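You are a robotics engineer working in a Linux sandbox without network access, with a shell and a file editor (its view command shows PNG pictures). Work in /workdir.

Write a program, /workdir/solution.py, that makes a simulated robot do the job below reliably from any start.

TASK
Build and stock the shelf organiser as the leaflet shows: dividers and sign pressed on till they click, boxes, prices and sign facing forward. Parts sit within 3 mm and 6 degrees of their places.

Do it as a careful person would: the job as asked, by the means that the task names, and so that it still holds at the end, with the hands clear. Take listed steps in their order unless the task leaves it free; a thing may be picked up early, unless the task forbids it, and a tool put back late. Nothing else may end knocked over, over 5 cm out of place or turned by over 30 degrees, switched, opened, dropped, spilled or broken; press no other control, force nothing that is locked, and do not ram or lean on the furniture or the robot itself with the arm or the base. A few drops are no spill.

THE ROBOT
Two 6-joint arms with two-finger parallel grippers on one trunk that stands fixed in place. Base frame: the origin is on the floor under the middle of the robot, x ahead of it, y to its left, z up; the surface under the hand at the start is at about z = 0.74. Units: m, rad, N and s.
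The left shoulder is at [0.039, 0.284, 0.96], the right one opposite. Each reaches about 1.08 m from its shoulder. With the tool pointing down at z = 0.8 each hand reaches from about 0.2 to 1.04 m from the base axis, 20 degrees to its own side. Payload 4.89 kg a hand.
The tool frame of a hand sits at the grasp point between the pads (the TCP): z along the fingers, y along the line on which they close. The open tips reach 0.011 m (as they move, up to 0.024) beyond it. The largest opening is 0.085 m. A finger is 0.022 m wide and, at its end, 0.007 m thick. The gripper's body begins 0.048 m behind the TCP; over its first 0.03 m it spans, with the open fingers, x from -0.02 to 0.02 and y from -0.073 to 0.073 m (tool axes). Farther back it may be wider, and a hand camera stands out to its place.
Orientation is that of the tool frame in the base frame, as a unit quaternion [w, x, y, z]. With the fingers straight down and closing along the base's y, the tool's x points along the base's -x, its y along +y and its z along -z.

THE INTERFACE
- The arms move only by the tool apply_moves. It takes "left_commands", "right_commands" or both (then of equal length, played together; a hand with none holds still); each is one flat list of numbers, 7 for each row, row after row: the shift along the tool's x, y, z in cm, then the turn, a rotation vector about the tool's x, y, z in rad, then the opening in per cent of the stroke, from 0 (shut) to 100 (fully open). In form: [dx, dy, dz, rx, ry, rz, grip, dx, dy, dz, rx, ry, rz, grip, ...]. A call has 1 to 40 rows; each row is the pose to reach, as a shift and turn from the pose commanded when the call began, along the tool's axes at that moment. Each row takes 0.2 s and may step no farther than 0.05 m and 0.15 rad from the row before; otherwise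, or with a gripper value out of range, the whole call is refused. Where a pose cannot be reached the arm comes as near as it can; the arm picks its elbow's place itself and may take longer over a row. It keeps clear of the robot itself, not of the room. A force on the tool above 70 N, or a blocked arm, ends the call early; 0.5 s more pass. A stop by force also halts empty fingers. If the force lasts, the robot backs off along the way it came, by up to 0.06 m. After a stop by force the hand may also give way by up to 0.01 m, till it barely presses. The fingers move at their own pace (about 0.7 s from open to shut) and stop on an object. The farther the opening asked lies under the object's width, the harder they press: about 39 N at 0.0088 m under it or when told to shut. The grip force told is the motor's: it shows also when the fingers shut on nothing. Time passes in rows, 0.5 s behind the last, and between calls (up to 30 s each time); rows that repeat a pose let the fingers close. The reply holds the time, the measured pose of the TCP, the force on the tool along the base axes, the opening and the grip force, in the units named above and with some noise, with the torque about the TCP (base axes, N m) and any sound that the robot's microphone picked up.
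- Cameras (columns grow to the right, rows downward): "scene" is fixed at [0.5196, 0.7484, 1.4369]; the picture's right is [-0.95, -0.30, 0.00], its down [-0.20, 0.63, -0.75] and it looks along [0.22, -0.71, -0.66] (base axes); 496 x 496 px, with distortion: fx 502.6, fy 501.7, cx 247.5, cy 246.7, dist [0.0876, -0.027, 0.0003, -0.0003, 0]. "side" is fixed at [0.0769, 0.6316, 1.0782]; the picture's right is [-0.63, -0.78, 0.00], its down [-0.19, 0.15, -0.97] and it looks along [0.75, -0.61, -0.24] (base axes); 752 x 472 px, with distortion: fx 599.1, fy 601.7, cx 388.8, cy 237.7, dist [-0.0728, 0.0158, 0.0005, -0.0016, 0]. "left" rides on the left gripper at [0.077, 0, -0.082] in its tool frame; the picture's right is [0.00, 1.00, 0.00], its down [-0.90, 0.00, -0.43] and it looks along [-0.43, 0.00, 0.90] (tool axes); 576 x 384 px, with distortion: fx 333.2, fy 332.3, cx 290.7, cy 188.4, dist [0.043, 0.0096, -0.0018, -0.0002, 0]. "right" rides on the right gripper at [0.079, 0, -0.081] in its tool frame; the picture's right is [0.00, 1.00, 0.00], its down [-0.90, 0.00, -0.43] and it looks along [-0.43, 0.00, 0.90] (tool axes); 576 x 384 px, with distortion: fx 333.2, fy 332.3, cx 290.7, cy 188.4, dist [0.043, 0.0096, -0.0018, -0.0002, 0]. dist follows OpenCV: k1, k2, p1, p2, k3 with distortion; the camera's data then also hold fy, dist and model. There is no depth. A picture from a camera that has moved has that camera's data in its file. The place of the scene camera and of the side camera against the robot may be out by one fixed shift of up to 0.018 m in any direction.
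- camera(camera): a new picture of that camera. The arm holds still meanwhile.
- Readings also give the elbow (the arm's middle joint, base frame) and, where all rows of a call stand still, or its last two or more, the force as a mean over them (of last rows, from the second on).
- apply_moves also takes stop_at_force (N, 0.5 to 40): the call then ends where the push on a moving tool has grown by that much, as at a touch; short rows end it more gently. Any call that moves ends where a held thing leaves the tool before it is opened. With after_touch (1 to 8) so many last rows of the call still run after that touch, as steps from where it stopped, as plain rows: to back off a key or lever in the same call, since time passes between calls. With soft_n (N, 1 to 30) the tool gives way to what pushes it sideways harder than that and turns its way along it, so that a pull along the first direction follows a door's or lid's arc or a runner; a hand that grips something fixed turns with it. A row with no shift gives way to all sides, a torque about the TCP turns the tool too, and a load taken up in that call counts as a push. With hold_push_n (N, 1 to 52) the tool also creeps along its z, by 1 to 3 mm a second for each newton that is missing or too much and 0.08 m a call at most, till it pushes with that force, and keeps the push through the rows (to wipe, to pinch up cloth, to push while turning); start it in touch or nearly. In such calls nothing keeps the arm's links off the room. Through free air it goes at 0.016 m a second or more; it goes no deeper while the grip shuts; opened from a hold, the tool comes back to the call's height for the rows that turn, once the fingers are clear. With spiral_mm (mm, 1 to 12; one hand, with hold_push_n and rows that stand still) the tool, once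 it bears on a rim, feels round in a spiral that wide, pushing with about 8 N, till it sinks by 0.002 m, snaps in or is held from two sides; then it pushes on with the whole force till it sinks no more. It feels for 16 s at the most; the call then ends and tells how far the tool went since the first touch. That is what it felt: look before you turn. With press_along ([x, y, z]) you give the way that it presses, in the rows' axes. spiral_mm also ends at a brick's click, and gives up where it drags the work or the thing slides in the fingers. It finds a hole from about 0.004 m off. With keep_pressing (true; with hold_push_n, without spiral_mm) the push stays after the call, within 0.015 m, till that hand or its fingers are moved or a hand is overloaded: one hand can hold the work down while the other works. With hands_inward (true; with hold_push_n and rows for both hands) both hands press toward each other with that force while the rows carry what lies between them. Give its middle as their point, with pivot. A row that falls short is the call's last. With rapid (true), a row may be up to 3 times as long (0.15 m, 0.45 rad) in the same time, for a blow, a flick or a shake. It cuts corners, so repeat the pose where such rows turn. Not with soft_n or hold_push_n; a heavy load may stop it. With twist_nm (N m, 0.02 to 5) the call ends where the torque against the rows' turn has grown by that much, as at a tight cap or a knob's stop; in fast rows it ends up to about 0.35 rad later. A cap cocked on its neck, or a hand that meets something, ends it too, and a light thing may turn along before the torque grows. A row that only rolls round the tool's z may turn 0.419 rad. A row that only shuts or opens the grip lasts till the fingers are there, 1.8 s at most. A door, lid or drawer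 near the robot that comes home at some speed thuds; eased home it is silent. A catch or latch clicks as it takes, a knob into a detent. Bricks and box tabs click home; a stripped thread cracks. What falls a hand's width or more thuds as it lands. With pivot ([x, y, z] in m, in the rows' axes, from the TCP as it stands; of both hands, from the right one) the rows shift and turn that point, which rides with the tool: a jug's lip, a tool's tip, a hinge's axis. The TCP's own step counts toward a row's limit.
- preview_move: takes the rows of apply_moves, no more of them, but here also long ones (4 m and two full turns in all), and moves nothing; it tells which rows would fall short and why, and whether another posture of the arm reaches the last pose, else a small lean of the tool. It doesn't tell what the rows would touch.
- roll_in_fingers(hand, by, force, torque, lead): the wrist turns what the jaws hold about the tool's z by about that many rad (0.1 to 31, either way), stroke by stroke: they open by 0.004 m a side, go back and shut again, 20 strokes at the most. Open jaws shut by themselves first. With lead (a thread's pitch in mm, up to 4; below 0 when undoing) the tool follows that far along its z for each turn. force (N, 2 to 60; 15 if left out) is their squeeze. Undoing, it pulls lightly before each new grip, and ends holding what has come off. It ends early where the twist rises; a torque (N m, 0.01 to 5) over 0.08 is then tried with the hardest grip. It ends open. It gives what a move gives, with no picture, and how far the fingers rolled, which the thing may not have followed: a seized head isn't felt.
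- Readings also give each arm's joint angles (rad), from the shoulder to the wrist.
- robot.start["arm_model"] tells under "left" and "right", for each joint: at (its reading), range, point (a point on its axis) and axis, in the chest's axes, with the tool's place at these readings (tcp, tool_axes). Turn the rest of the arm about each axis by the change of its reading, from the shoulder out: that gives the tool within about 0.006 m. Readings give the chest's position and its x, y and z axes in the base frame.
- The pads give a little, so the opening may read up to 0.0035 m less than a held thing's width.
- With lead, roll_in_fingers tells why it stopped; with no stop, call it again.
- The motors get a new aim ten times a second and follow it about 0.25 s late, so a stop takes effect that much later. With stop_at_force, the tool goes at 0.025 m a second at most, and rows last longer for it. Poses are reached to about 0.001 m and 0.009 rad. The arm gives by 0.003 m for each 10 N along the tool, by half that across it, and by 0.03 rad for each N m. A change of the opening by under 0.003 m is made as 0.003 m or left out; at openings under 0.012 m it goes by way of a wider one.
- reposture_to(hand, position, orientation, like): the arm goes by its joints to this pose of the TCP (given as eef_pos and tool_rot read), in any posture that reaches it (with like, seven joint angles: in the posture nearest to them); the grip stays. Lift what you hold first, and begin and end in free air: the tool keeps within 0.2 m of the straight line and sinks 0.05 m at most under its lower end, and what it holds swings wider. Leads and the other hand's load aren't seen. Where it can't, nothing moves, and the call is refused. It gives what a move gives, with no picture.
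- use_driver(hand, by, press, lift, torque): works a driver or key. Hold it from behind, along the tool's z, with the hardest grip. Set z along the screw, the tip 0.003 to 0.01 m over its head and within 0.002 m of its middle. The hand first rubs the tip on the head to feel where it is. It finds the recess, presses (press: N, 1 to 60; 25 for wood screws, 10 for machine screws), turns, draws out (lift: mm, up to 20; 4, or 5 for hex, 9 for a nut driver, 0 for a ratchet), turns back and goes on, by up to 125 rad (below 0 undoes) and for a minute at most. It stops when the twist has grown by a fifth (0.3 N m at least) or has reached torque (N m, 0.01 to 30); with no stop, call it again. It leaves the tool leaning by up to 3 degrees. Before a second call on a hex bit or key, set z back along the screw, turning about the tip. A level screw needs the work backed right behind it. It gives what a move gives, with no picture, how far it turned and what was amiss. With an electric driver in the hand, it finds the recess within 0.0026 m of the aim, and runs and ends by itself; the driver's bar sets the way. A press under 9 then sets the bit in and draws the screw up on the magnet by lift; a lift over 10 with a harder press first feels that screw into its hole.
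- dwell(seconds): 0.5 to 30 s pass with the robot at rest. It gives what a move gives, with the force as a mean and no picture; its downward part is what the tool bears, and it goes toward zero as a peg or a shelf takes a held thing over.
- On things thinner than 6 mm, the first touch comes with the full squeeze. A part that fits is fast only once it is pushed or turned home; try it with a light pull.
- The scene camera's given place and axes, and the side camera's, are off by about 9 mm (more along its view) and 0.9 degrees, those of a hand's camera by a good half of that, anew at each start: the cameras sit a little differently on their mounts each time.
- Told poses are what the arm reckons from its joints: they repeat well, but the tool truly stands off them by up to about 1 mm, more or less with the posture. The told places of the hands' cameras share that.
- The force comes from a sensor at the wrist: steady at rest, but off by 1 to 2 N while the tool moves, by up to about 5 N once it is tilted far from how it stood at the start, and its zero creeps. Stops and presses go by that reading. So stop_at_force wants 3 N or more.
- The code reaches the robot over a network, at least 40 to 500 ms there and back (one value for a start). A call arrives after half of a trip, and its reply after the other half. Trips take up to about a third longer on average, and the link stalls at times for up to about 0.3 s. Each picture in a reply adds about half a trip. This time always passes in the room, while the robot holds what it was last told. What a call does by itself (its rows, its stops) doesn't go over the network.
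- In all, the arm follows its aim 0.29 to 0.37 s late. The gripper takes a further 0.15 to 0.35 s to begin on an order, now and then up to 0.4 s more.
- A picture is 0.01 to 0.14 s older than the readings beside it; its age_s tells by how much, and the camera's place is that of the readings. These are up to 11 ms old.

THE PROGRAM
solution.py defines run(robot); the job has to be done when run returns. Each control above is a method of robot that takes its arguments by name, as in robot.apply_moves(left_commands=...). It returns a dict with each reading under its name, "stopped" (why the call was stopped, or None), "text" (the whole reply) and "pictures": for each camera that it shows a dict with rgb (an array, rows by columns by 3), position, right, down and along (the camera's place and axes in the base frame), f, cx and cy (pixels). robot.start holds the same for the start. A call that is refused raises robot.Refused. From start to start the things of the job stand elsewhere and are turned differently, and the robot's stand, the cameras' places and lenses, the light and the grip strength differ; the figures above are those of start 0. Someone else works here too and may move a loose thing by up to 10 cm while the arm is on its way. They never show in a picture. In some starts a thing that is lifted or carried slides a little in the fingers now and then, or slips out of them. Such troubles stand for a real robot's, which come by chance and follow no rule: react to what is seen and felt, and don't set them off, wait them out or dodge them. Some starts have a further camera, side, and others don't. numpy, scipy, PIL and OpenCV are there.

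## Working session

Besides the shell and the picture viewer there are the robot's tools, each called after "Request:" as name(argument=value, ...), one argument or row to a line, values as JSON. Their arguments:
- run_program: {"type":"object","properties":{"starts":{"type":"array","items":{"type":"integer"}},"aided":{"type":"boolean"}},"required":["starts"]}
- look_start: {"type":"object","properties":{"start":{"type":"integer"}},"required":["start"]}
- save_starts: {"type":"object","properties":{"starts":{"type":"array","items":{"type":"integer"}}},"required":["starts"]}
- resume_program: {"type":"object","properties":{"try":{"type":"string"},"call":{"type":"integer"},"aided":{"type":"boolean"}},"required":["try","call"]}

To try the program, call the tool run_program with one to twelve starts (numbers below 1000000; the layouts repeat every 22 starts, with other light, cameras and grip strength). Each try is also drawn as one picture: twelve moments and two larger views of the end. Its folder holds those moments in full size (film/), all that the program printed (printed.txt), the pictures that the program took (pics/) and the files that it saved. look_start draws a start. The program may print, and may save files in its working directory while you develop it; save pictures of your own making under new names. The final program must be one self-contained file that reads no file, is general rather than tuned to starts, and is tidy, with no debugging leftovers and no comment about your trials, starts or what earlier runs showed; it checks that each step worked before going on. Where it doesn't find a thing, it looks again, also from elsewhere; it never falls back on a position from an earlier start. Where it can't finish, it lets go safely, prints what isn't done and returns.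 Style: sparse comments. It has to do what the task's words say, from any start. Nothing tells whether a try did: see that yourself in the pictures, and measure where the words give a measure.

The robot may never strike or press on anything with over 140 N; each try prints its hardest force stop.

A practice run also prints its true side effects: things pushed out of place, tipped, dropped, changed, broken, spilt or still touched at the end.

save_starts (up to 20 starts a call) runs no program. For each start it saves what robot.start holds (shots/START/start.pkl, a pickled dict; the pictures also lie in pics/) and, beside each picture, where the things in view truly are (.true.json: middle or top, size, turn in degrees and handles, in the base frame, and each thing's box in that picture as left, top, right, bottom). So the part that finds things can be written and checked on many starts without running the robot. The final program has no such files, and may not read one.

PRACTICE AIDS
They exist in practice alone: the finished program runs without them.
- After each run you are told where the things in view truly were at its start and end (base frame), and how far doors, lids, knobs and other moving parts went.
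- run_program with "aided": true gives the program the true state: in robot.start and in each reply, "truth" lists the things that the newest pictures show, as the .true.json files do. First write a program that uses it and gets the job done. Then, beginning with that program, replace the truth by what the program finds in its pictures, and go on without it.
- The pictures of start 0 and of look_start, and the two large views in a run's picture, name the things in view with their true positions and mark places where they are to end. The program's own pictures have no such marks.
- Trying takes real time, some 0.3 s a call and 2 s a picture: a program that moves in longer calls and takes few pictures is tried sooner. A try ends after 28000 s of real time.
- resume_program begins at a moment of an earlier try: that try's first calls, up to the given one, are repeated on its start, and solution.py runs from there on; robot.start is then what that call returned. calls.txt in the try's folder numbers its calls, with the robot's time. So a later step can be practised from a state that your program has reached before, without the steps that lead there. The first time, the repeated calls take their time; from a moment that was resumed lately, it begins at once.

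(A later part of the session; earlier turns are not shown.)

Request:
run_program(
  starts=[33,34,35,36],
  aided=true,
)

```text
start 33: the program ran to its end; ended at 3445 s after 1435 calls; force stops 0; side effects: none; picture: runs/026_start33/film.png
truly, at the start (base frame, m): shelf organiser base middle [0.862, 0.117, 0.75], turned -91.0 degrees; clear front stop middle [0.694, 0.443, 0.776], turned -95.0 degrees; clear front stop middle [0.739, 0.439, 0.776], turned -95.0 degrees; clear front stop middle [0.784, 0.435, 0.776], turned -95.0 degrees; grey back stop middle [0.687, 0.339, 0.786], turned -95.0 degrees; grey back stop middle [0.732, 0.336, 0.786], turned -95.0 degrees; grey back stop middle [0.777, 0.332, 0.786], turned -95.0 degrees; pink rose mask box middle [0.714, -0.399, 0.8], turned -61.0 degrees; pink rose mask box middle [0.815, -0.319, 0.8], turned 9.0 degrees; pink price clip middle [0.66, -0.078, 0.758], turned -132.0 degrees; teal sea spray box middle [1.084, -0.19, 0.8], turned 22.0 degrees; teal sea spray box middle [0.676, 0.016, 0.8], turned 79.0 degrees; teal price clip middle [0.844, -0.158, 0.758], turned 18.0 degrees; orange ginger tonic box middle [0.713, -0.228, 0.8], turned -149.0 degrees; orange ginger tonic box middle [0.72, -0.318, 0.8], turned 24.0 degrees; orange price clip middle [0.86, -0.435, 0.758], turned -66.0 degrees
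truly, at the end (base frame, m): shelf organiser base middle [0.818, 0.1, 0.75], turned -92.0 degrees; clear front stop middle [0.74, 0.017, 0.784], turned 88.0 degrees; clear front stop middle [0.746, 0.187, 0.784], turned -92.0 degrees; clear front stop middle [0.744, 0.103, 0.784], turned -92.0 degrees; grey back stop middle [0.853, 0.013, 0.794], turned 88.0 degrees; grey back stop middle [0.855, 0.098, 0.794], turned 88.0 degrees; grey back stop middle [0.859, 0.184, 0.794], turned -92.0 degrees; pink rose mask box middle [0.714, -0.399, 0.8], turned -61.0 degrees; pink rose mask box middle [0.815, -0.319, 0.8], turned 9.0 degrees; pink price clip middle [0.746, 0.188, 0.808], turned -92.0 degrees; teal sea spray box middle [1.084, -0.19, 0.8], turned 22.0 degrees; teal sea spray box middle [0.648, 0.175, 0.8], turned 89.0 degrees; teal price clip middle [0.744, 0.106, 0.834], turned 89.0 degrees; orange ginger tonic box middle [0.713, -0.228, 0.8], turned -149.0 degrees; orange ginger tonic box middle [0.72, -0.318, 0.8], turned 24.0 degrees; orange price clip middle [0.86, -0.435, 0.758], turned -66.0 degrees
Stopped: there is no more headway.
Not in place: teal price clip, orange price clip, pink box, teal box, orange box, pink box, teal box, orange box, sign
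cpu 315 calls 1435 views 280 t 3445.1

start 34: the program ran to its end; ended at 2226 s after 877 calls; force stops 0; side effects: none; picture: runs/026_start34/film.png
truly, at the start (base frame, m): shelf organiser base middle [0.827, -0.02, 0.75], turned -101.0 degrees; clear front stop middle [0.671, 0.342, 0.776], turned -84.0 degrees; clear front stop middle [0.716, 0.346, 0.776], turned -84.0 degrees; clear front stop middle [0.761, 0.35, 0.776], turned -84.0 degrees; grey back stop middle [0.683, 0.238, 0.786], turned -84.0 degrees; grey back stop middle [0.728, 0.243, 0.786], turned -84.0 degrees; grey back stop middle [0.773, 0.247, 0.786], turned -84.0 degrees; pink rose mask box middle [1.003, -0.058, 0.8], turned -90.0 degrees; pink rose mask box middle [0.687, -0.355, 0.8], turned -99.0 degrees; pink price clip middle [0.713, -0.548, 0.758], turned -160.0 degrees; teal sea spray box middle [0.95, -0.492, 0.8], turned 9.0 degrees; teal sea spray box middle [0.857, -0.231, 0.8], turned 85.0 degrees; teal price clip middle [0.659, -0.155, 0.758], turned -146.0 degrees; orange ginger tonic box middle [0.793, -0.377, 0.8], turned 3.0 degrees; orange ginger tonic box middle [0.854, -0.508, 0.8], turned -119.0 degrees; orange price clip middle [0.777, -0.275, 0.758], turned -15.0 degrees
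truly, at the end (base frame, m): shelf organiser base middle [0.827, -0.02, 0.75], turned -101.0 degrees; clear front stop middle [0.671, 0.342, 0.776], turned -84.0 degrees; clear front stop middle [0.716, 0.346, 0.776], turned -84.0 degrees; clear front stop middle [0.761, 0.35, 0.776], turned -84.0 degrees; grey back stop middle [0.959, -0.159, 0.742], turned 18.0 degrees; grey back stop middle [0.863, -0.028, 0.794], turned 79.0 degrees; grey back stop middle [0.881, 0.055, 0.794], turned -101.0 degrees; pink rose mask box middle [1.003, -0.058, 0.8], turned -90.0 degrees; pink rose mask box middle [0.687, -0.355, 0.8], turned -99.0 degrees; pink price clip middle [0.713, -0.548, 0.758], turned -160.0 degrees; teal sea spray box middle [0.95, -0.492, 0.8], turned 9.0 degrees; teal sea spray box middle [0.857, -0.231, 0.8], turned 85.0 degrees; teal price clip middle [0.659, -0.155, 0.758], turned -146.0 degrees; orange ginger tonic box middle [0.793, -0.377, 0.8], turned 3.0 degrees; orange ginger tonic box middle [0.854, -0.508, 0.8], turned -119.0 degrees; orange price clip middle [0.777, -0.275, 0.758], turned -15.0 degrees
Stopped: there is no more headway.
Not in place: back stop, front stop, front stop, front stop, pink price clip, teal price clip, orange price clip, pink box, teal box, orange box, pink box, teal box, orange box, sign
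cpu 292 calls 877 views 166 t 2225.6

start 35: the program ran to its end; ended at 5818 s after 2546 calls; force stops 0; side effects: lanes pink1 was dropped, not set down; lanes orange0 was dropped, not set down; lanes pink0 was dropped, not set down; lanes teal1 was dropped, not set down; lanes orange1 was dropped, not set down; picture: runs/026_start35/film.png
truly, at the start (base frame, m): shelf organiser base middle [0.888, -0.047, 0.75], turned 97.0 degrees; clear front stop middle [0.675, 0.318, 0.776], turned -91.0 degrees; clear front stop middle [0.72, 0.317, 0.776], turned -91.0 degrees; clear front stop middle [0.765, 0.316, 0.776], turned -91.0 degrees; grey back stop middle [0.674, 0.214, 0.786], turned -91.0 degrees; grey back stop middle [0.719, 0.213, 0.786], turned -91.0 degrees; grey back stop middle [0.764, 0.212, 0.786], turned -91.0 degrees; pink rose mask box middle [0.814, -0.396, 0.8], turned -120.0 degrees; pink rose mask box middle [0.683, -0.415, 0.8], turned -63.0 degrees; pink price clip middle [0.661, -0.267, 0.758], turned 108.0 degrees; teal sea spray box middle [0.91, -0.256, 0.8], turned -81.0 degrees; teal sea spray box middle [0.729, -0.167, 0.8], turned 112.0 degrees; teal price clip middle [0.645, -0.11, 0.758], turned 168.0 degrees; orange ginger tonic box middle [0.708, -0.035, 0.8], turned 80.0 degrees; orange ginger tonic box middle [0.954, -0.446, 0.8], turned 66.0 degrees; orange price clip middle [0.711, -0.516, 0.758], turned 178.0 degrees
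truly, at the end (base frame, m): shelf organiser base middle [0.799, 0.001, 0.75], turned 105.0 degrees; clear front stop middle [0.871, 0.019, 0.784], turned -76.0 degrees; clear front stop middle [0.849, 0.101, 0.784], turned -75.0 degrees; clear front stop middle [0.891, -0.063, 0.784], turned -75.0 degrees; grey back stop middle [0.714, -0.149, 0.75], turned -155.0 degrees; grey back stop middle [0.74, 0.073, 0.794], turned 105.0 degrees; grey back stop middle [0.784, -0.092, 0.794], turned 105.0 degrees; pink rose mask box middle [0.812, -0.083, 0.812], turned 104.0 degrees; pink rose mask box middle [0.862, -0.071, 0.812], turned 105.0 degrees; pink price clip middle [0.892, -0.064, 0.808], turned 105.0 degrees; teal sea spray box middle [0.838, 0.01, 0.812], turned 105.0 degrees; teal sea spray box middle [0.79, -0.001, 0.812], turned 104.0 degrees; teal price clip middle [0.871, 0.02, 0.808], turned 104.0 degrees; orange ginger tonic box middle [0.769, 0.081, 0.812], turned 104.0 degrees; orange ginger tonic box middle [0.817, 0.093, 0.812], turned 105.0 degrees; orange price clip middle [0.849, 0.101, 0.808], turned 105.0 degrees
the pink box is not in its place; trying again
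The organiser is built and stocked.
cpu 557 calls 2546 views 531 t 5818.2

start 36: the program ran to its end; ended at 1983 s after 802 calls; force stops 3, the hardest at 70 N; side effects: none; picture: runs/026_start36/film.png
truly, at the start (base frame, m): shelf organiser base middle [0.912, 0.011, 0.75], turned 176.0 degrees; clear front stop middle [0.663, 0.286, 0.776], turned -71.0 degrees; clear front stop middle [0.705, 0.3, 0.776], turned -71.0 degrees; clear front stop middle [0.748, 0.315, 0.776], turned -71.0 degrees; grey back stop middle [0.698, 0.188, 0.786], turned -71.0 degrees; grey back stop middle [0.741, 0.203, 0.786], turned -71.0 degrees; grey back stop middle [0.783, 0.217, 0.786], turned -71.0 degrees; pink rose mask box middle [0.945, -0.168, 0.8], turned 123.0 degrees; pink rose mask box middle [0.787, -0.433, 0.8], turned -63.0 degrees; pink price clip middle [0.753, -0.522, 0.758], turned 69.0 degrees; teal sea spray box middle [0.734, -0.251, 0.8], turned 55.0 degrees; teal sea spray box middle [0.681, -0.075, 0.8], turned -89.0 degrees; teal price clip middle [0.779, -0.128, 0.758], turned 144.0 degrees; orange ginger tonic box middle [0.652, -0.204, 0.8], turned -167.0 degrees; orange ginger tonic box middle [0.832, -0.214, 0.8], turned 83.0 degrees; orange price clip middle [0.969, -0.472, 0.758], turned -168.0 degrees
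truly, at the end (base frame, m): shelf organiser base middle [0.773, 0.035, 0.75], turned 169.0 degrees; clear front stop middle [0.661, 0.307, 0.776], turned -68.0 degrees; clear front stop middle [0.703, 0.323, 0.776], turned -68.0 degrees; clear front stop middle [0.745, 0.34, 0.776], turned -68.0 degrees; grey back stop middle [0.766, -0.002, 0.794], turned -11.0 degrees; grey back stop middle [0.85, -0.018, 0.794], turned 169.0 degrees; grey back stop middle [1.009, -0.127, 0.742], turned -10.0 degrees; pink rose mask box middle [0.945, -0.168, 0.8], turned 124.0 degrees; pink rose mask box middle [0.787, -0.433, 0.8], turned -63.0 degrees; pink price clip middle [0.753, -0.522, 0.758], turned 69.0 degrees; teal sea spray box middle [0.734, -0.251, 0.8], turned 55.0 degrees; teal sea spray box middle [0.648, -0.326, 0.8], turned -90.0 degrees; teal price clip middle [0.849, -0.325, 0.758], turned 30.0 degrees; orange ginger tonic box middle [0.652, -0.204, 0.8], turned -167.0 degrees; orange ginger tonic box middle [0.832, -0.214, 0.8], turned 83.0 degrees; orange price clip middle [0.969, -0.472, 0.758], turned -168.0 degrees
Stopped: there is no more headway.
Not in place: back stop, front stop, front stop, front stop, pink price clip, teal price clip, orange price clip, pink box, teal box, orange box, pink box, teal box, orange box, sign
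cpu 276 calls 802 views 191 t 1983.1
```

```bash
cd /workdir; awk '/=== step 4 /,/=== step 7 /' runs/026_start35/log.txt | grep -v ' base v\| grip ' | cut -c1-165
```

```text
=== step 4 call 449
[449 1023s] leg back stop [0.763 0.213 0.786] [('l', 'y5', [0.3, -0.0, 1.0], [0.79, -0.1], 0.0)]
[453 1034s] seen v94 [-0.1 -0.8 -0. ][ 2.5  0.  -0.7] 0.81 
[458] INJECTED drop of back stop at [0.8   0.022 0.841]
the back stop slipped out of the fingers; trying again
[459]   !! thud 
[462]   ?? grey back stop [0.83, 0.381, 0.742] 95.0 tilt 90 lost
[468 1072s] audit v95 v97 [-1.7  0.6  0. ][-0.   0.  -0.3] 0.74 rack 
[468 1072s] audit v95 v96 [ 0.4  1.1 -0. ][0.  0.  0.5] 0.93 teal box 
[468 1072s] found v95 v96 v97 back stop [0.797 0.056 0.784] [0.07 0.42 0.9 ] 0.44
[477 1109s] audit v95 v97 v98 v99 v100 [-1.7  0.6  0. ][-0.  -0.  -0.2] 0.75 rack 
[477 1109s] audit v95 v96 v98 v99 v100 [ 0.4  1.1 -0. ][0.  0.  0.5] 0.93 teal box 
[477 1109s] found v95 v96 v97 v98 v99 v100 back stop [ 0.859 -0.082  0.758] [-0.17  0.99 -0.  ] 0.56
[487 1143s] audit v95 v97 v98 v99 v100 v101 [-1.7  0.6  0. ][-0.  -0.  -0.2] 0.75 rack 
[487 1143s] audit v96 v98 v99 v100 v101 v102 v103 [-0.7 -1.  -0. ][ 0.  -0.  -1.4] 0.85 teal box 
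[487 1143s] audit v95 v96 v98 v99 v100 v101 v102 v103 [-0.1  1.5  0. ][ 0.   0.  -0.6] 0.85 teal box 
[487 1143s] found v95 v96 v97 v98 v99 v100 v101 v102 v103 back stop [ 0.836 -0.089  0.758] [0.17 0.99 0.  ] 0.48
[496 1180s] audit v95 v97 v98 v99 v100 v101 v104 v105 v106 [-1.7 -0.1  0. ][-0.   0.  -0.3] 0.77 rack 
[496 1180s] audit v95 v96 v98 v99 v100 v101 v102 v103 v104 v105 v106 [-0.1  1.5  0. ][ 0.   0.  -0.4] 0.89 teal box 
[496 1180s] found v95 v96 v97 v98 v99 v100 v101 v102 v103 v104 v105 v106 back stop [ 0.837 -0.004  0.76 ] [-0.23  0.97  0.02] 0.41
[530 1262s] audit v119 v120 v121 [1.2 0.8 0. ][-0.   0.  -0.4] 0.70 rack 
[530 1262s] found v119 v120 v121 back stop [0.83  0.382 0.743] [-0.  1. -0.] 0.89
[530 1262s] leg back stop [0.83  0.382 0.743] [('l', 'x74', [-0.0, 1.0, -0.0], [0.78, 0.43], 0.0)]
[533 1273s] seen v122 [-0.3 -0.   0.1][-0.   0.1 -0. ] 0.83 
[540 1287s] hold v123 [ 0.2 -0.2  0.6][-0.   0.6 -0.3] 0.85 
[542 1290s] down [ 0.2 -0.   1.6]
[545 1294s] seen v124 [-0.6  0.   0.3][-0.   0.3 -0. ] 0.67 
[545 1294s] leg back stop [0.776 0.475 0.742] [('l', 'x74', [-0.0, 0.7, 0.7], [0.79, -0.1], 0.0)]
[548 1299s] seen v125 [0.6 0.  1.5][-0.  -0.1 -0. ] 0.85 
[558 1321s] hold v126 v127 [-0.6  0.1  2.4][ 0.  -4.4 -0.2] 0.87 
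[563 1331s] lower False [-0.3  0.5  0.7]
[567 1334s] done v128 v129 [-0.2  0.4 -0.1][ 0.  -0.  -0.8] 0.74 back stop 
=== step 5 call 567
[567 1334s] leg back stop [0.718 0.213 0.786] [('l', 'y5', [-0.0, -0.0, 1.0], [0.77, -0.02], 0.0)]
[572 1348s] seen v130 [ 0.   1.8 -0. ][ 1.7  0.  -0.9] 0.51 
[577] INJECTED drop of back stop at [ 0.765 -0.015  0.81 ]
the back stop slipped out of the fingers; trying again
[581]   ?? grey back stop [0.724, -0.017, 0.754] -107.0 tilt 90 lost
[588 1392s] audit v131 v132 v133 [-0.5  1.1 -0. ][-0.   0.   1.2] 0.85 teal box 
[588 1392s] found v131 v132 v133 back stop [ 0.721 -0.017  0.756] [-0.03  1.    0.08] 0.83
[588 1392s] leg back stop [0.673 0.214 0.786] [('l', 'y5', [-0.0, -0.0, 1.0], [0.77, -0.02], 0.0)]
[592 1409s] seen v134 [ 1.2 -0.3 -0.2][ 4.9  0.  -0.9] 0.81 
[603 1433s] hold v135 v136 [ 1.1 -0.9 -0.5][ 0.1 -0.  -0.2] 0.82 
[608 1442s] lower False [ 0.2 -0.5  4.9]
[613 1449s] hold v137 v138 [-0.1  0.5 -0.4][ 0.  -0.   0.1] 0.80 
[618 1459s] lower False [-0.4 -0.3  5.5]
[619]   !! None stopped in row 6 (left hand): it sank and bears again, or is held from two sides; the commanded pose is now th
[619 1471s] spiral [ 1.  -0.6  5.5]
[624 1478s] hold v139 v140 [-0.  -0.1  0.3][-0.1 -0.  -0.1] 0.83 
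[629 1487s] lower False [ 0.3 -0.3  5.2]
[630 1505s] spiral [0.3 0.1 4.9]
[631]   !! pop 
the back stop does not go home; trying again
[636]   ?? grey back stop [0.672, 0.216, 0.804] -92.0 tilt 5 known
[636 1521s] hold v141 [1.5 0.8 1.8][ 0.1 -1.   0. ] 0.85 
[638 1525s] down [-0.  -0.2  6.6]
[641 1528s] seen v142 [ 0.7  0.1 -0. ][ 1.3  0.  -0.5] 0.74 
[641 1528s] leg back stop [0.673 0.216 0.786] [('r', 'y5', [-0.3, -0.0, 1.0], [0.76, -0.02], 0.0)]
[645 1542s] seen v143 [ 0.3  1.1 -0. ][0.  0.  0.8] 0.75 
[656 1565s] hold v144 v145 [-1.   1.8 -0.3][ 0.  -0.4  0.2] 0.69 
[661 1574s] lower False [-0.2 -0.1  5.4]
[666 1581s] hold v146 v147 [-0.3 -0.4 -0.7][-0.  -0.1  0.1] 0.73 
[671 1590s] lower False [-0.4 -0.2  5.2]
[672 1607s] spiral [-2.9  1.   5.3]
[678 1616s] hold v148 v149 [-0.2 -0.2  0.6][ 0.2 -0.   0.1] 0.69 
[683 1626s] lower False [ 0.1 -0.3  4.5]
[684]   !! pop 
[684 1643s] spiral [-1.8  0.8  4. ]
[688 1647s] done v150 v151 [ 1.2 -0.3  4.3][-0.  -0.  -0.3] 0.76 back stop TRUE [ 1.1 -0.9  4.5] yaw -180.0 tilt 0
[694 1661s] seen v152 [-1.  -0.3 -0. ][ 0. -0.  0.] 0.93 
[698 1670s] press 25 
[699 1672s] press 40 
[700 1674s] press 52 
[707 1684s] seen v153 [-0.9  0.1  0. ][0.  0.  0.4] 0.94 
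[711]   !! snap 
[711 1692s] press 25 snap
[718 1710s] seen v154 [-0.4 -0.2 -0. ][ 0.  -0.  -0.2] 0.91 
[722 1718s] press 25 
[723 1720s] press 40 
[724 1722s] press 52 
[731 1732s] seen v155 [-1.3 -0.2  0. ][-0.   0.  -0.2] 0.92 
[735]   !! snap 
[735 1740s] press 25 snap
=== step 6 call 738
[745 1770s] drag [-27.2  96.2   0. ] [-15.3  53.6   0.4]
[750]   ?? grey back stop [0.722, -0.01, 0.754] -110.0 tilt 90 lost
[757 1802s] audit v156 v158 [-0.7  2.8  0. ][ 0.   0.  -1.2] 0.82 rack 
[757 1802s] audit v156 v157 v158 [-0.6  3.8 -0. ][-0.  -0.   3.2] 0.91 orange box 
[757 1802s] found v156 v157 v158 back stop [ 0.722 -0.01   0.755] [-0.02  1.   -0.03] 0.83
[757 1802s] leg orange box [ 0.649 -0.024  0.8  ] [('r', 'y44', [-0.0, -0.0, 1.0], [0.75, -0.32], 0.0)]
[761 1820s] seen v159 [-0.3  4.  -0. ][-0.  -0.   3.4] 0.84 
[766]   !! thud 
[766] INJECTED drop of orange box at [ 0.751 -0.325  0.764]
the orange box slipped out of the fingers; trying again
[770]   ?? teal sea spray box [0.724, -0.208, 0.8] 103.0 tilt 0 known
[770]   ?? orange ginger tonic box [0.758, -0.285, 0.802] 1.0 tilt 33 lost
[775 1851s] audit v160 v161 v162 [ 0.1 -3.7 -0. ][-0.  -0.   8.4] 0.37 teal box 
[775 1851s] found v160 v161 v162 orange box [ 0.759 -0.286  0.802] [ 0.01  0.54 -0.84] 0.84
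[789 1903s] found v166 v167 v168 teal box [ 0.724 -0.209  0.8  ] [0. 0. 1.] 0.94
[789 1903s] leg back stop [ 0.722 -0.01   0.755] [('r', 'x74', [0.0, 0.9, -0.5], [0.74, 0.07], 0.02)]
[792 1915s] seen v169 [-2.2 -0.1 -0.7][ 0.  -0.2  0. ] 0.70 
[797]   !! thud 
[800]   ?? grey back stop [0.718, -0.103, 0.755] -119.0 tilt 96 known
[800]   ?? teal price clip [0.612, -0.131, 0.747] 42.0 tilt 90 known
[803 1939s] hold v170 v171 [-0.2 -0.7  1.7][ 0.4  0.8 -0.3] 0.62 
[808 1946s] lower False [ 0.1  0.6 24. ]
[813 1951s] hold v172 v173 [-0.3  0.5  0.7][ 0.3  0.1 -0. ] 0.61 
[818 1960s] lower False [-0.2  0.5 -2.5]
[822 1963s] done v174 v175 [-0.3  0.4  0.2][ 0.  -0.   0.7] 0.88 back stop TRUE [-1.   0.6 -0.5] yaw 0.0 tilt 0
=== step 7 call 822
```

```bash
cd /workdir && awk '/=== step 4 /,0' runs/026_start34/log.txt | grep -v ' base v\| grip \| audit \| seen \| hold ' | sed -E 's/(v[0-9]+ )+(v[0-9]+)/..\2/' | cut -c1-140 | head -48
```

```text
=== step 4 call 219
[219 416s] leg back stop [0.772 0.246 0.786] [('l', 'y5', [-0.3, -0.0, 1.0], [0.88, 0.06], 0.0)]
[229] INJECTED drop of back stop at [0.853 0.142 0.822]
the back stop slipped out of the fingers; trying again
[233]   ?? grey back stop [0.934, 0.135, 0.777] -20.0 tilt 90 lost
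[239 462s] found ..v51 back stop [0.934 0.134 0.779] [-1.  0.  0.] 0.90
[239 462s] leg back stop [0.934 0.134 0.779] [('l', 'y5', [-0.9, -0.0, -0.5], [0.88, 0.06], 0.0)]
[257 504s] lower False [-0.1 -0.3  0.4]
[261 507s] done ..v56 [ 0.6 -0.1 -0.1][ 0.  -0.   0.4] 0.74 back stop TRUE [ 0.8  0.2 -0.5] yaw 0.0 tilt 180
=== step 5 call 261
[261 507s] leg back stop [0.727 0.242 0.786] [('r', 'y5', [-0.3, -0.0, 1.0], [0.86, -0.03], 0.0)]
[270] INJECTED drop of back stop at [ 0.863 -0.028  0.881]
the back stop slipped out of the fingers; trying again
[273]   ?? grey back stop [0.861, 0.065, 0.814] -98.0 tilt 42 lost
[280 556s] found ..v60 back stop [0.861 0.064 0.816] [-0.66  0.11  0.74] 0.78
[286 583s] drag [-68.6  13.8   0. ] [-68.5  13.4 -24.3]
[291]   ?? grey back stop [0.85, 0.067, 0.813] -134.0 tilt 52 lost
[297 609s] found ..v63 back stop [0.85  0.066 0.814] [0.59 0.52 0.61] 0.70
[305 636s] found ..v66 back stop [0.85  0.067 0.814] [0.59 0.53 0.61] 0.73
[305 636s] leg back stop [0.85  0.067 0.814] [('l', 'y5', [0.5, -0.0, 0.9], [0.86, -0.03], 0.0)]
[326 691s] lower False [-0. -0. -0.]
[330 694s] done ..v71 [ 0.1 -0.   0.1][-0.   0.  -0.5] 0.85 back stop TRUE [ 0.6 -0.1 -0.5] yaw 179.0 tilt 0
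=== step 6 call 330
[330 694s] leg back stop [0.682 0.237 0.786] [('r', 'y5', [-0.3, -0.0, 1.0], [0.85, -0.11], 0.0)]
[341] INJECTED drop of back stop at [ 0.848 -0.113  0.869]
the back stop slipped out of the fingers; trying again
[345]   ?? grey back stop [0.903, -0.154, 0.752] 20.0 tilt 96 lost
[352 750s] found ..v75 back stop [ 0.903 -0.152  0.754] [-0.21  0.98 -0.05] 0.83
[359 774s] drag [19.6 -3.9 -0. ] [19.7 -4.4 -3.7]
[370 802s] found ..v78 back stop [ 0.921 -0.157  0.753] [-0.18  0.98 -0.07] 0.77
[382 833s] found ..v81 back stop [ 0.921 -0.157  0.753] [-0.18  0.98 -0.07] 0.72
[388 858s] drag [  8.3 -18.2  -0. ] [  8.3 -17.9  -2.9]
[393]   ?? grey back stop [0.929, -0.176, 0.749] 20.0 tilt 94 lost
[399 882s] found ..v84 back stop [ 0.93  -0.175  0.752] [-0.17  0.98 -0.05] 0.81
[407 909s] drag [-2.3 19.9 -0. ] [-1.4 18.7 -1.3]
[412]   ?? grey back stop [0.927, -0.156, 0.75] 20.0 tilt 94 lost
[418 934s] found ..v87 back stop [ 0.927 -0.156  0.75 ] [-0.09  1.   -0.02] 0.75
[434 980s] found ..v90 back stop [ 0.928 -0.157  0.751] [-0.11  0.99 -0.11] 0.69
[443 1008s] found ..v93 back stop [ 0.927 -0.156  0.75 ] [-0.1   0.99 -0.05] 0.72
[450 1039s] drag [  2.3 -19.9   0. ] [  2.8 -18.2  -0.4]
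[461 1063s] found ..v96 back stop [ 0.931 -0.174  0.751] [-0.16  0.99 -0.03] 0.80
[469 1089s] drag [-8.3 18.2  0. ] [-7.6 17.5 -0.2]
[475]   ?? grey back stop [0.922, -0.157, 0.75] 20.0 tilt 94 lost
[481 1114s] found ..v99 back stop [ 0.923 -0.156  0.751] [-0.17  0.98 -0.05] 0.80
[489 1142s] drag [18.2  8.3 -0. ] [17.6  8.  -2.1]
[495]   ?? grey back stop [0.94, -0.149, 0.749] 20.0 tilt 94 lost
[500 1166s] found ..v102 back stop [ 0.941 -0.149  0.75 ] [-0.16  0.99 -0.04] 0.84
[507 1189s] drag [19.6 -3.9 -0. ] [19.6 -4.3 -8.9]
```

```bash
cd /workdir && awk '/=== step 4 /,0' runs/026_start36/log.txt | grep -v ' base v\| grip \| audit \| seen \| hold ' | sed -E 's/(v[0-9]+ )+(v[0-9]+)/..\2/' | cut -c1-140 | head -60
```

```text
=== step 4 call 342
[342 717s] leg back stop [0.782 0.216 0.786] [('l', 'y5', [0.3, -0.0, 1.0], [0.86, -0.03], 0.0)]
[353] INJECTED drop of back stop at [ 0.861 -0.027  0.844]
the back stop slipped out of the fingers; trying again
[357]   ?? grey back stop [0.75, -0.116, 0.749] -69.0 tilt 93 lost
[357]   ?? teal price clip [0.786, -0.167, 0.758] -178.0 tilt 0 known
[364 772s] found ..v75 back stop [ 0.751 -0.116  0.752] [-0.14  0.99 -0.05] 0.86
[372 799s] found ..v78 teal price clip [ 0.787 -0.167  0.758] [ 0. -0.  1.] 0.92
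[372 799s] leg back stop [0.74  0.201 0.786] [('l', 'y5', [-0.3, -0.0, 1.0], [0.86, -0.03], 0.0)]
[391 846s] lower False [0.4 0.7 0.3]
[395 848s] done ..v83 [-0.2 -0.3 -0.1][ 0.  -0.  -0.2] 0.82 back stop TRUE [-0.6 -0.3 -0.5] yaw 0.0 tilt 0
=== step 5 call 395
[395 848s] leg back stop [0.697 0.186 0.786] [('l', 'y5', [-0.0, -0.0, 1.0], [0.77, -0.02], 0.0)]
[404] INJECTED drop of back stop at [0.756 0.076 0.829]
the back stop slipped out of the fingers; trying again
[408]   ?? grey back stop [0.779, 0.117, 0.771] 63.0 tilt 90 lost
[414 891s] found ..v87 back stop [0.779 0.116 0.773] [-0.78  0.62 -0.01] 0.84
[414 891s] leg teal price clip [ 0.787 -0.167  0.758] [('r', 'x52', [-0.0, -0.3, 1.0], [0.85, -0.32], 0.0)]
[429 933s] down [ 0.6 -0.7 -0.3]
[432 936s] leg back stop [ 0.751 -0.116  0.752] [('r', 'x74', [-0.0, 1.0, -0.3], [0.71, -0.35], 0.0)]
[439]   !! None stopped in row 1 (right hand): the held thing left the tool; the commanded pose is now the measured one
the fingers missed the back stop; trying again
[445]   ?? grey back stop [0.744, -0.098, 0.75] -81.0 tilt 92 lost
[451 982s] found ..v94 back stop [ 0.745 -0.099  0.753] [-0.18  0.98 -0.04] 0.89
[451 982s] leg back stop [ 0.745 -0.099  0.753] [('r', 'x74', [-0.0, 1.0, -0.3], [0.72, -0.37], 0.0)]
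[458]   !! None stopped in row 2 (right hand): the force on the tool passed its limit at 70 N (the readings are from after the
the fingers missed the back stop; trying again
[464]   ?? grey back stop [0.742, -0.079, 0.752] -73.0 tilt 94 lost
[470 1032s] found ..v98 back stop [ 0.742 -0.081  0.755] [-0.23  0.97 -0.09] 0.87
[470 1032s] leg back stop [ 0.742 -0.081  0.755] [('l', 'x74', [-0.0, 1.0, -0.0], [0.88, 0.13], 0.0)]
the fingers missed the back stop; trying again
[483]   ?? shelf organiser base [0.773, 0.035, 0.75] 169.0 tilt 0 known
[483]   ?? grey back stop [0.781, 0.127, 0.774] 66.0 tilt 90 lost
[483]   ?? grey back stop [0.85, -0.018, 0.794] 169.0 tilt 0 lost
[483]   ?? grey back stop [0.732, -0.054, 0.754] -67.0 tilt 96 lost
[489 1082s] found ..v102 back stop [ 0.732 -0.054  0.755] [-0.16  0.97 -0.18] 0.81
[489 1082s] leg teal box [ 0.649 -0.124  0.8  ] [('r', 'x54', [-0.0, -0.0, 1.0], [0.65, -0.32], 0.0)]
[500]   ?? teal sea spray box [0.651, -0.325, 0.8] -90.0 tilt 0 known
[502 1117s] down [ 0.8 -0.5 -1.2]
[505 1120s] leg back stop [ 0.732 -0.054  0.755] [('l', 'x74', [-0.0, 1.0, -0.3], [0.88, 0.13], 0.0)]
[512]   !! None stopped in row 2 (left hand): the force on the tool passed its limit at 70 N (the readings are from after the 
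the fingers missed the back stop; trying again
[518]   ?? grey back stop [0.737, -0.06, 0.753] -63.0 tilt 97 lost
[523 1164s] found ..v109 back stop [ 0.739 -0.06   0.754] [-0.11  0.99 -0.06] 0.85
[523 1164s] leg back stop [ 0.739 -0.06   0.754] [('l', 'x74', [-0.0, 1.0, -0.0], [0.88, 0.13], 0.0)]
[530]   !! None stopped in row 2 (left hand): the force on the tool passed its limit at 70 N (the readings are from after the 
the fingers missed the back stop; trying again
[536]   ?? grey back stop [0.746, -0.062, 0.753] -56.0 tilt 97 lost
[542 1217s] found ..v113 back stop [ 0.746 -0.064  0.755] [-0.14  0.98 -0.16] 0.82
[542 1217s] leg back stop [ 0.746 -0.064  0.755] [('r', 'x74', [-0.0, 1.0, -0.3], [0.72, -0.45], 0.0)]
[557 1255s] down [ 0.3 -0.1  1.9]
the back stop is not where it was; trying again
[563]   ?? grey back stop [0.674, -0.45, 0.742] -90.0 tilt 90 lost
[567 1272s] found ..v119 back stop [ 0.676 -0.451  0.742] [0. 1. 0.] 0.97
[567 1272s] leg back stop [ 0.676 -0.451  0.742] [('r', 'x74', [-0.0, 0.9, 0.5], [0.77, -0.02], 0.02)]
the base is not where it was; trying again
[585]   !! thud stopped in row 10 (right hand): the held thing left the tool; the commanded pose is now the measured one
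the back stop slipped out of the fingers; trying again
[589]   ?? grey back stop [1.009, -0.127, 0.742] -10.0 tilt 90 lost
[596 1342s] found ..v125 base [0.774 0.035 0.746] [ 0. -0.  1.] 0.63
```

```bash
cd /workdir && for s in 34 36; do awk '/=== step 4 /,0' runs/026_start$s/log.txt | grep -v ' base v\| grip \| audit \| seen \| hold \|??' | sed -E 's/(v[0-9]+ )+(v[0-9]+)/..\2/' | cut -c1-120 | tail -n $([ $s = 34 ] && echo 14 || echo 28) | head -n 24; echo; done; awk '/=== step 11 /,0' runs/026_start33/log.txt | grep -v ' base v\| grip \| audit ' | sed -E 's/(v[0-9]+ )+(v[0-9]+)/..\2/' | cut -c1-140 | head -n 34
```

```text
[786 1962s] drag [19.9  2.3 -0. ] [19.4  3.1 -2.9]
[797 1989s] found ..v153 back stop [ 0.989 -0.152  0.742] [ 0.  1. -0.] 0.97
[804 2016s] drag [-19.9  -2.3   0. ] [-19.7  -2.3   0.7]
[814 2039s] found ..v156 back stop [ 0.967 -0.154  0.742] [0. 1. 0.] 0.97
[821 2064s] drag [19.9  2.3 -0. ] [19.7  2.4  0.7]
[832 2096s] found ..v159 back stop [ 0.984 -0.151  0.743] [0.01 1.   0.01] 0.98
[839 2120s] drag [-18.2  -8.3   0. ] [-17.4  -8.6  -0.7]
[849 2144s] found ..v162 back stop [ 0.964 -0.159  0.742] [0. 1. 0.] 0.97
[856 2168s] drag [18.2  8.3 -0. ] [18.   8.   0.5]
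[866 2191s] found ..v165 back stop [ 0.98  -0.151  0.742] [0. 1. 0.] 0.98
[873 2215s] drag [-18.2  -8.3   0. ] [-17.5  -8.6   0.7]
Stopped: there is no more headway.
Not in place: back stop, front stop, front stop, front stop, pink price clip, teal price clip, orange price clip, pink b
cpu 292 calls 877 views 166 t 2225.6

no back stop can be brought to its place; trying again
[712 1660s] found ..v157 back stop [ 1.01  -0.128  0.743] [-0.01  1.    0.  ] 0.96
no back stop can be brought to its place; trying again
[720 1688s] found ..v160 back stop [ 1.01  -0.128  0.743] [-0.02  1.    0.  ] 0.96
no back stop can be brought to its place; trying again
[728 1717s] found ..v163 back stop [ 1.01  -0.128  0.743] [-0.01  1.    0.01] 0.95
no back stop can be brought to its place; trying again
[736 1745s] found ..v166 back stop [ 1.01  -0.128  0.743] [-0.01  1.    0.01] 0.95
no back stop can be brought to its place; trying again
[744 1773s] found ..v169 back stop [ 1.01  -0.127  0.743] [-0.01  1.    0.  ] 0.96
no back stop can be brought to its place; trying again
[752 1802s] found ..v172 back stop [ 1.01  -0.128  0.743] [-0.01  1.    0.01] 0.96
no back stop can be brought to its place; trying again
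[760 1830s] found ..v175 back stop [ 1.01  -0.128  0.743] [-0.01  1.    0.  ] 0.95
no back stop can be brought to its place; trying again
[768 1858s] found ..v178 back stop [ 1.01  -0.128  0.743] [-0.01  1.    0.  ] 0.96
no back stop can be brought to its place; trying again
[776 1886s] found ..v181 back stop [ 1.01  -0.128  0.743] [-0.02  1.    0.01] 0.95
no back stop can be brought to its place; trying again
[784 1914s] found ..v184 back stop [ 1.01  -0.128  0.743] [-0.01  1.    0.  ] 0.95
no back stop can be brought to its place; trying again
[792 1942s] found ..v187 back stop [ 1.01  -0.127  0.743] [-0.01  1.    0.01] 0.96
no back stop can be brought to its place; trying again
[800 1971s] found ..v190 back stop [ 1.01  -0.128  0.743] [-0.01  1.    0.  ] 0.96

=== step 11 call 727
[727 1695s] leg teal price clip [ 0.844 -0.158  0.758] [('r', 'y14', [-0.0, -0.0, 1.0], [0.74, 0.1], 0.0)]
[732 1709s] seen v158 [-0.1 -0.1 -0. ][-0.  0.  0.] 0.92 
[737] INJECTED drop of teal price clip at [0.781 0.035 0.847]
the teal price clip slipped out of the fingers; trying again
[742]   ?? teal price clip [0.817, 0.009, 0.759] -93.0 tilt 90 lost
[749 1756s] found ..v161 teal price clip [0.817 0.009 0.757] [ 0.  1. -0.] 0.77
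[757 1789s] found ..v164 teal price clip [0.817 0.006 0.757] [-0. -1.  0.] 0.73
[757 1789s] leg front stop [0.741 0.017 0.783] [('l', 'y5', [-0.0, -0.0, 1.0], [0.77, 0.33], 0.0)]
[761 1816s] seen v165 [ 0. -1. -0.][-1.   0.  -0.5] 0.75 
[772 1845s] hold ..v167 [1.2 0.2 0.5][-0.1 -0.1 -0.1] 0.81 
[777 1853s] lower False [0.4 0.  0.3]
[790 1889s] found ..v170 teal price clip [0.816 0.01  0.759] [-0. -1.  0.] 0.86
[797 1923s] drag [-70.    1.9   0. ] [-69.9   2.1  -1.1]
[802]   ?? teal price clip [0.748, 0.012, 0.759] -93.0 tilt 90 lost
[808 1950s] found ..v173 teal price clip [0.749 0.012 0.756] [-0. -1.  0.] 0.81
[808 1950s] leg teal price clip [0.749 0.012 0.756] [('r', 'z36', [-0.0, -1.0, -0.0], [0.66, 0.03], 0.0)]
[812 1972s] seen v174 [ 1.2 -0.   1. ][-0.  -0.9  0. ] 0.88 
[819 1985s] hold v175 [ 0.9 -0.2 -0.9][-0.  -0.3 -0. ] 0.84 
[821 1988s] down [-0.2  0.4 -1.2]
[824 1992s] seen v176 [-0.7  0.   0.7][-0.  -0.1  0. ] 0.89 
[824 1992s] leg front stop [0.771 0.331 0.775] [('l', 'y5', [-0.0, -0.0, 1.0], [0.74, 0.02], 0.0)]
[828 2004s] seen v177 [-0.5 -0.4 -0. ][ 0.4 -0.   0.4] 0.81 
[841 2036s] hold ..v179 [-0.6  0.1 -3.2][-0.1 -0.2  0. ] 0.71 
[846 2045s] lower False [ 0.1 -0.3  3.1]
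[850 2049s] done ..v181 [ 0.2 -0.6  0.2][-0.   0.  -0.4] 0.74 front stop TRUE [ 0.4 -1.4 -0. ] yaw -180.0 tilt 180
[850 2049s] leg teal price clip [0.649 0.05  0.747] [('r', 'z36', [-0.0, -1.0, -0.0], [0.67, 0.04], 0.0)]
[854 2062s] seen v182 [-0.1  0.   0.1][-0.  0.  0.] 0.87 
the fingers missed the teal price clip; trying again
[864]   ?? teal price clip [0.681, 0.089, 0.747] -149.0 tilt 90 lost
[871 2106s] found ..v185 teal price clip [0.681 0.09  0.747] [ 0.  1. -0.] 0.87
[871 2106s] leg teal price clip [0.681 0.09  0.747] [('r', 'z36', [-0.5, -0.9, -0.0], [0.67, 0.04], 0.0)]
[875 2127s] seen v186 [ 0.6  0.  -0.9][-0.   0.1  0. ] 0.84 
[882 2138s] hold v187 [-0.2 -0.   0.4][-0.   0.1  0. ] 0.78 
```

```bash
cd /workdir && awk '/^\[882 /,0' runs/026_start33/log.txt | grep -v ' base v\| audit ' | sed -E 's/(v[0-9]+ )+(v[0-9]+)/..\2/' | cut -c1-130 | head -n 75
```

```text
[882 2138s] hold v187 [-0.2 -0.   0.4][-0.   0.1  0. ] 0.78 
[884 2142s] down [ 0.4  0.1 -0.5]
[887 2145s] seen v188 [-0.4  0.  -0.4][-0.   0.2 -0. ] 0.88 
[887 2145s] leg teal price clip [0.65  0.049 0.747] [('l', 'x52', [-0.0, -0.9, 0.5], [0.65, 0.05], 0.0)]
[893 2160s] seen v189 [-0.5  0.   0.6][-0.   0.2 -0. ] 0.87 
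[896 2167s] grip 0.0519 0.052
[900 2176s] hold v190 [-0.9  0.2  1.3][ 0.1  0.1 -0.1] 0.84 
[902 2180s] down [ 0.2 -0.3 -1.6]
[905 2183s] seen v191 [ 0.2 -1.1 -0. ][0.  0.  0.1] 0.92 
[905 2183s] leg teal price clip [0.65  0.049 0.758] [('l', 'y14', [-0.0, -0.0, 1.0], [0.74, 0.1], 0.0)]
[909 2191s] seen v192 [-0.   0.5 -0. ][ 0.  -0.   0.2] 0.86 
[912 2197s] grip 0.0141 0.014
[921 2219s] hold ..v194 [-1.2 -0.   1.4][-0.  -0.1  0. ] 0.81 
[926 2226s] lower False [-0.1 -0.1 25.4]
[931 2232s] hold ..v196 [-0.2  0.1  0. ][-0.1 -0.1  0. ] 0.74 
[936 2239s] lower False [ 0.1 -0.4 25.3]
[937 2257s] spiral [-0.2  2.6 25.1]
[942 2264s] hold ..v198 [-0.2 -0.3  0.3][0.1 0.4 0.1] 0.85 
[947 2271s] lower False [ 0.2 -0.6 24.8]
[948 2288s] spiral [-0.1  2.5 24.8]
the teal price clip does not go home; trying again
[955 2308s] hold v199 [-0.3  0.1  0.8][ 0.  -0.1 -0. ] 0.73 
[957 2312s] down [ 0.4  0.4 -2.3]
[960 2315s] seen v200 [-0.7  0.6 -0. ][ 0.  -0.  -0.4] 0.85 
[960 2315s] leg teal price clip [0.65  0.05  0.758] [('l', 'y14', [0.3, -0.0, 1.0], [0.74, 0.1], 0.0)]
[963 2319s] seen v201 [-0.7 -0.1 -0. ][ 0.  -0.   0.4] 0.79 
[966 2325s] grip 0.0141 0.014
[974 2349s] hold ..v203 [-1.6 -0.2  0.1][ 0.   0.2 -0. ] 0.68 
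[979 2356s] lower False [ 0.  -0.  25.9]
[984 2367s] hold ..v205 [-0.  -0.1  0.7][-0.   0.1 -0. ] 0.68 
[989 2374s] lower False [-0.   0.4 25.3]
[990 2392s] spiral [ 2.8  1.  25.1]
[995 2402s] hold ..v207 [-0.4  0.5  0.7][0.1 0.4 0. ] 0.68 
[1000 2409s] lower False [-0.  -0.2 24.7]
[1001 2426s] spiral [ 3.7  0.3 24.7]
the teal price clip does not go home; trying again
[1006 2438s] hold v208 [ 0.5 -0.2  0.7][-0.1 -0.  -0. ] 0.78 
[1008 2442s] down [ 0.1 -0.3 -2. ]
[1011 2445s] seen v209 [-0.6 -0.1 -0. ][ 0.  -0.   0.3] 0.89 
[1011 2445s] leg teal price clip [0.648 0.051 0.758] [('l', 'y14', [-0.3, -0.0, 1.0], [0.74, 0.1], 0.0)]
[1014 2449s] seen v210 [-0.3 -0.  -0. ][ 0.  -0.  -0.3] 0.85 
[1017 2456s] grip 0.0141 0.014
[1025 2472s] hold ..v212 [-1.2 -0.1  1.2][-0.2  0.3  0.1] 0.76 
[1030 2479s] lower False [ 0.4  0.5 26.1]
[1035 2483s] hold ..v214 [ 0.5 -0.4 -0.2][-0.1  0.1  0.1] 0.76 
[1040 2490s] lower False [ 0.5  0.2 26.2]
[1041 2508s] spiral [-0.3  2.6 25.8]
[1046 2513s] hold ..v216 [-0.2  0.1 -0.4][-0.1 -0.1  0.1] 0.80 
[1051 2520s] lower False [ 0.8 -0.3 26.2]
[1052 2537s] spiral [ 3.7  0.  26.1]
the teal price clip does not go home; trying again
[1058 2552s] hold v217 [-0.6 -0.   0.4][ 0.  -0.1 -0. ] 0.66 
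[1060 2556s] down [ 0.2  0.6 -0.3]
[1063 2559s] seen v218 [-1.3  0.6 -0. ][-0.   0.  -0.1] 0.85 
[1063 2559s] leg teal price clip [0.647 0.052 0.758] [('r', 'y14', [-0.0, -0.0, 1.0], [0.74, 0.1], 0.0)]
[1069 2574s] seen v219 [ 0.5 -0.6 -0. ][0.  0.  0.1] 0.89 
[1072 2580s] grip 0.0141 0.014
[1081 2597s] hold ..v221 [-0.8 -0.2  0.6][ 0.   0.2 -0. ] 0.86 
[1083 2600s] lower False [ 0.2 -0.  25.1]
[1088 2605s] hold ..v223 [ 0.1  0.  -0.1][ 0.  -0.2  0. ] 0.86 
[1093 2612s] lower False [-0.1  0.1 25.1]
[1094 2629s] spiral [-0.1  3.5 25.2]
[1099 2635s] hold ..v225 [0.1 0.2 0.4][-0.1 -0.1 -0. ] 0.76 
[1104 2642s] lower False [ 0.1 -0.1 25.1]
[1105 2660s] spiral [ 3.4  0.  24.7]
the teal price clip does not go home; trying again
[1111 2676s] hold v226 [-0.1  0.3 -0.1][0.2 0.1 0. ] 0.79 
[1113 2680s] down [ 0.2 -0.1 -1. ]
[1116 2683s] seen v227 [ 0.5 -0.  -0. ][ 0.  0. -0.] 0.88 
[1116 2683s] leg teal price clip [0.648 0.051 0.758] [('r', 'y14', [0.3, -0.0, 1.0], [0.74, 0.1], 0.0)]
[1120 2692s] seen v228 [-0.  1. -0.][-0.  -0.  -0.3] 0.76 
[1123 2698s] grip 0.0141 0.014
[1131 2714s] hold ..v230 [-0.5  0.3  0.1][-0.1  0.2  0. ] 0.82 
[1136 2721s] lower False [ 0.3 -0.2 25.8]
[1141 2727s] hold ..v232 [0.4 0.3 0.1][-0.  -1.4  0. ] 0.76 
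```

```bash
cd /workdir && python3 - <<'E'
import re,glob,numpy as np
for kind in('back stop','front stop'):
    rows=[]
    for f in sorted(glob.glob('runs/01[4-9]_*/log.txt')+glob.glob('runs/02*/log.txt')):
        for l in open(f):
            if '] done' in l and kind in l:
                v=[float(x) for x in re.findall(r'-?\d+\.?\d*',l[l.index('[',5):])]
                if len(v)>=7 and 'TRUE' in l and len(v)>=12: rows.append(v[:10])
    r=np.array(rows); print(kind,len(r),'seen z',np.percentile(r[:,2],[0,2,10,50,90,98,100]).round(1),'true z',np.percentile(r[:,9],[0,2,50,98,100]).round(1),'score',np.percentile(r[:,6],[0,2,10,50]).round(2),'xy',np.percentile(np.hypot(r[:,0],r[:,1]),[50,90,98,100]).round(1))
E
grep -h 'lower\|\] leg' runs/01[4-9]_*/log.txt runs/02*/log.txt | awk '/ leg /{s=($4 $5); d=$NF} / lower /{ if (s ~ /stop/ && d ~ /^0.0/) print $NF}' | tr -d ']' | sort -n | awk '{a[NR]=$1} END{for(i=1;i<=NR;i+=int(NR/25)+1) printf a[i]" "; print a[NR], NR}'; cat t10.py | sed -n 1,3p; grep -n "def load_views\|def views_of\|def mk" *.py | head
```

```text
back stop 60 seen z [-1.5 -1.3 -0.6 -0.1  3.   3.5  4.3] true z [-0.5 -0.5 -0.5 -0.5  4.5] score [0.57 0.58 0.72 0.79] xy [0.5 0.7 1.2 3.2]
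front stop 54 seen z [-3.8 -3.7 -3.4  0.1  0.5  1.1  2.1] true z [ 0.  0.  0. -0.  0.] score [0.52 0.64 0.68 0.78] xy [0.6 1.5 4.8 4.8]
-3.7 -3.1 -2.6 -0.4 -0.2 -0.1    0.1 0.1 0.2 0.2 0.3 0.3 0.3 0.4 0.5 0.6 0.8 4.9 23.8 28.9 53.8 59.6 59.9 146
"""state at a view -> job with a kinematic robot"""
from t6 import *
def at_view(run,k):
```

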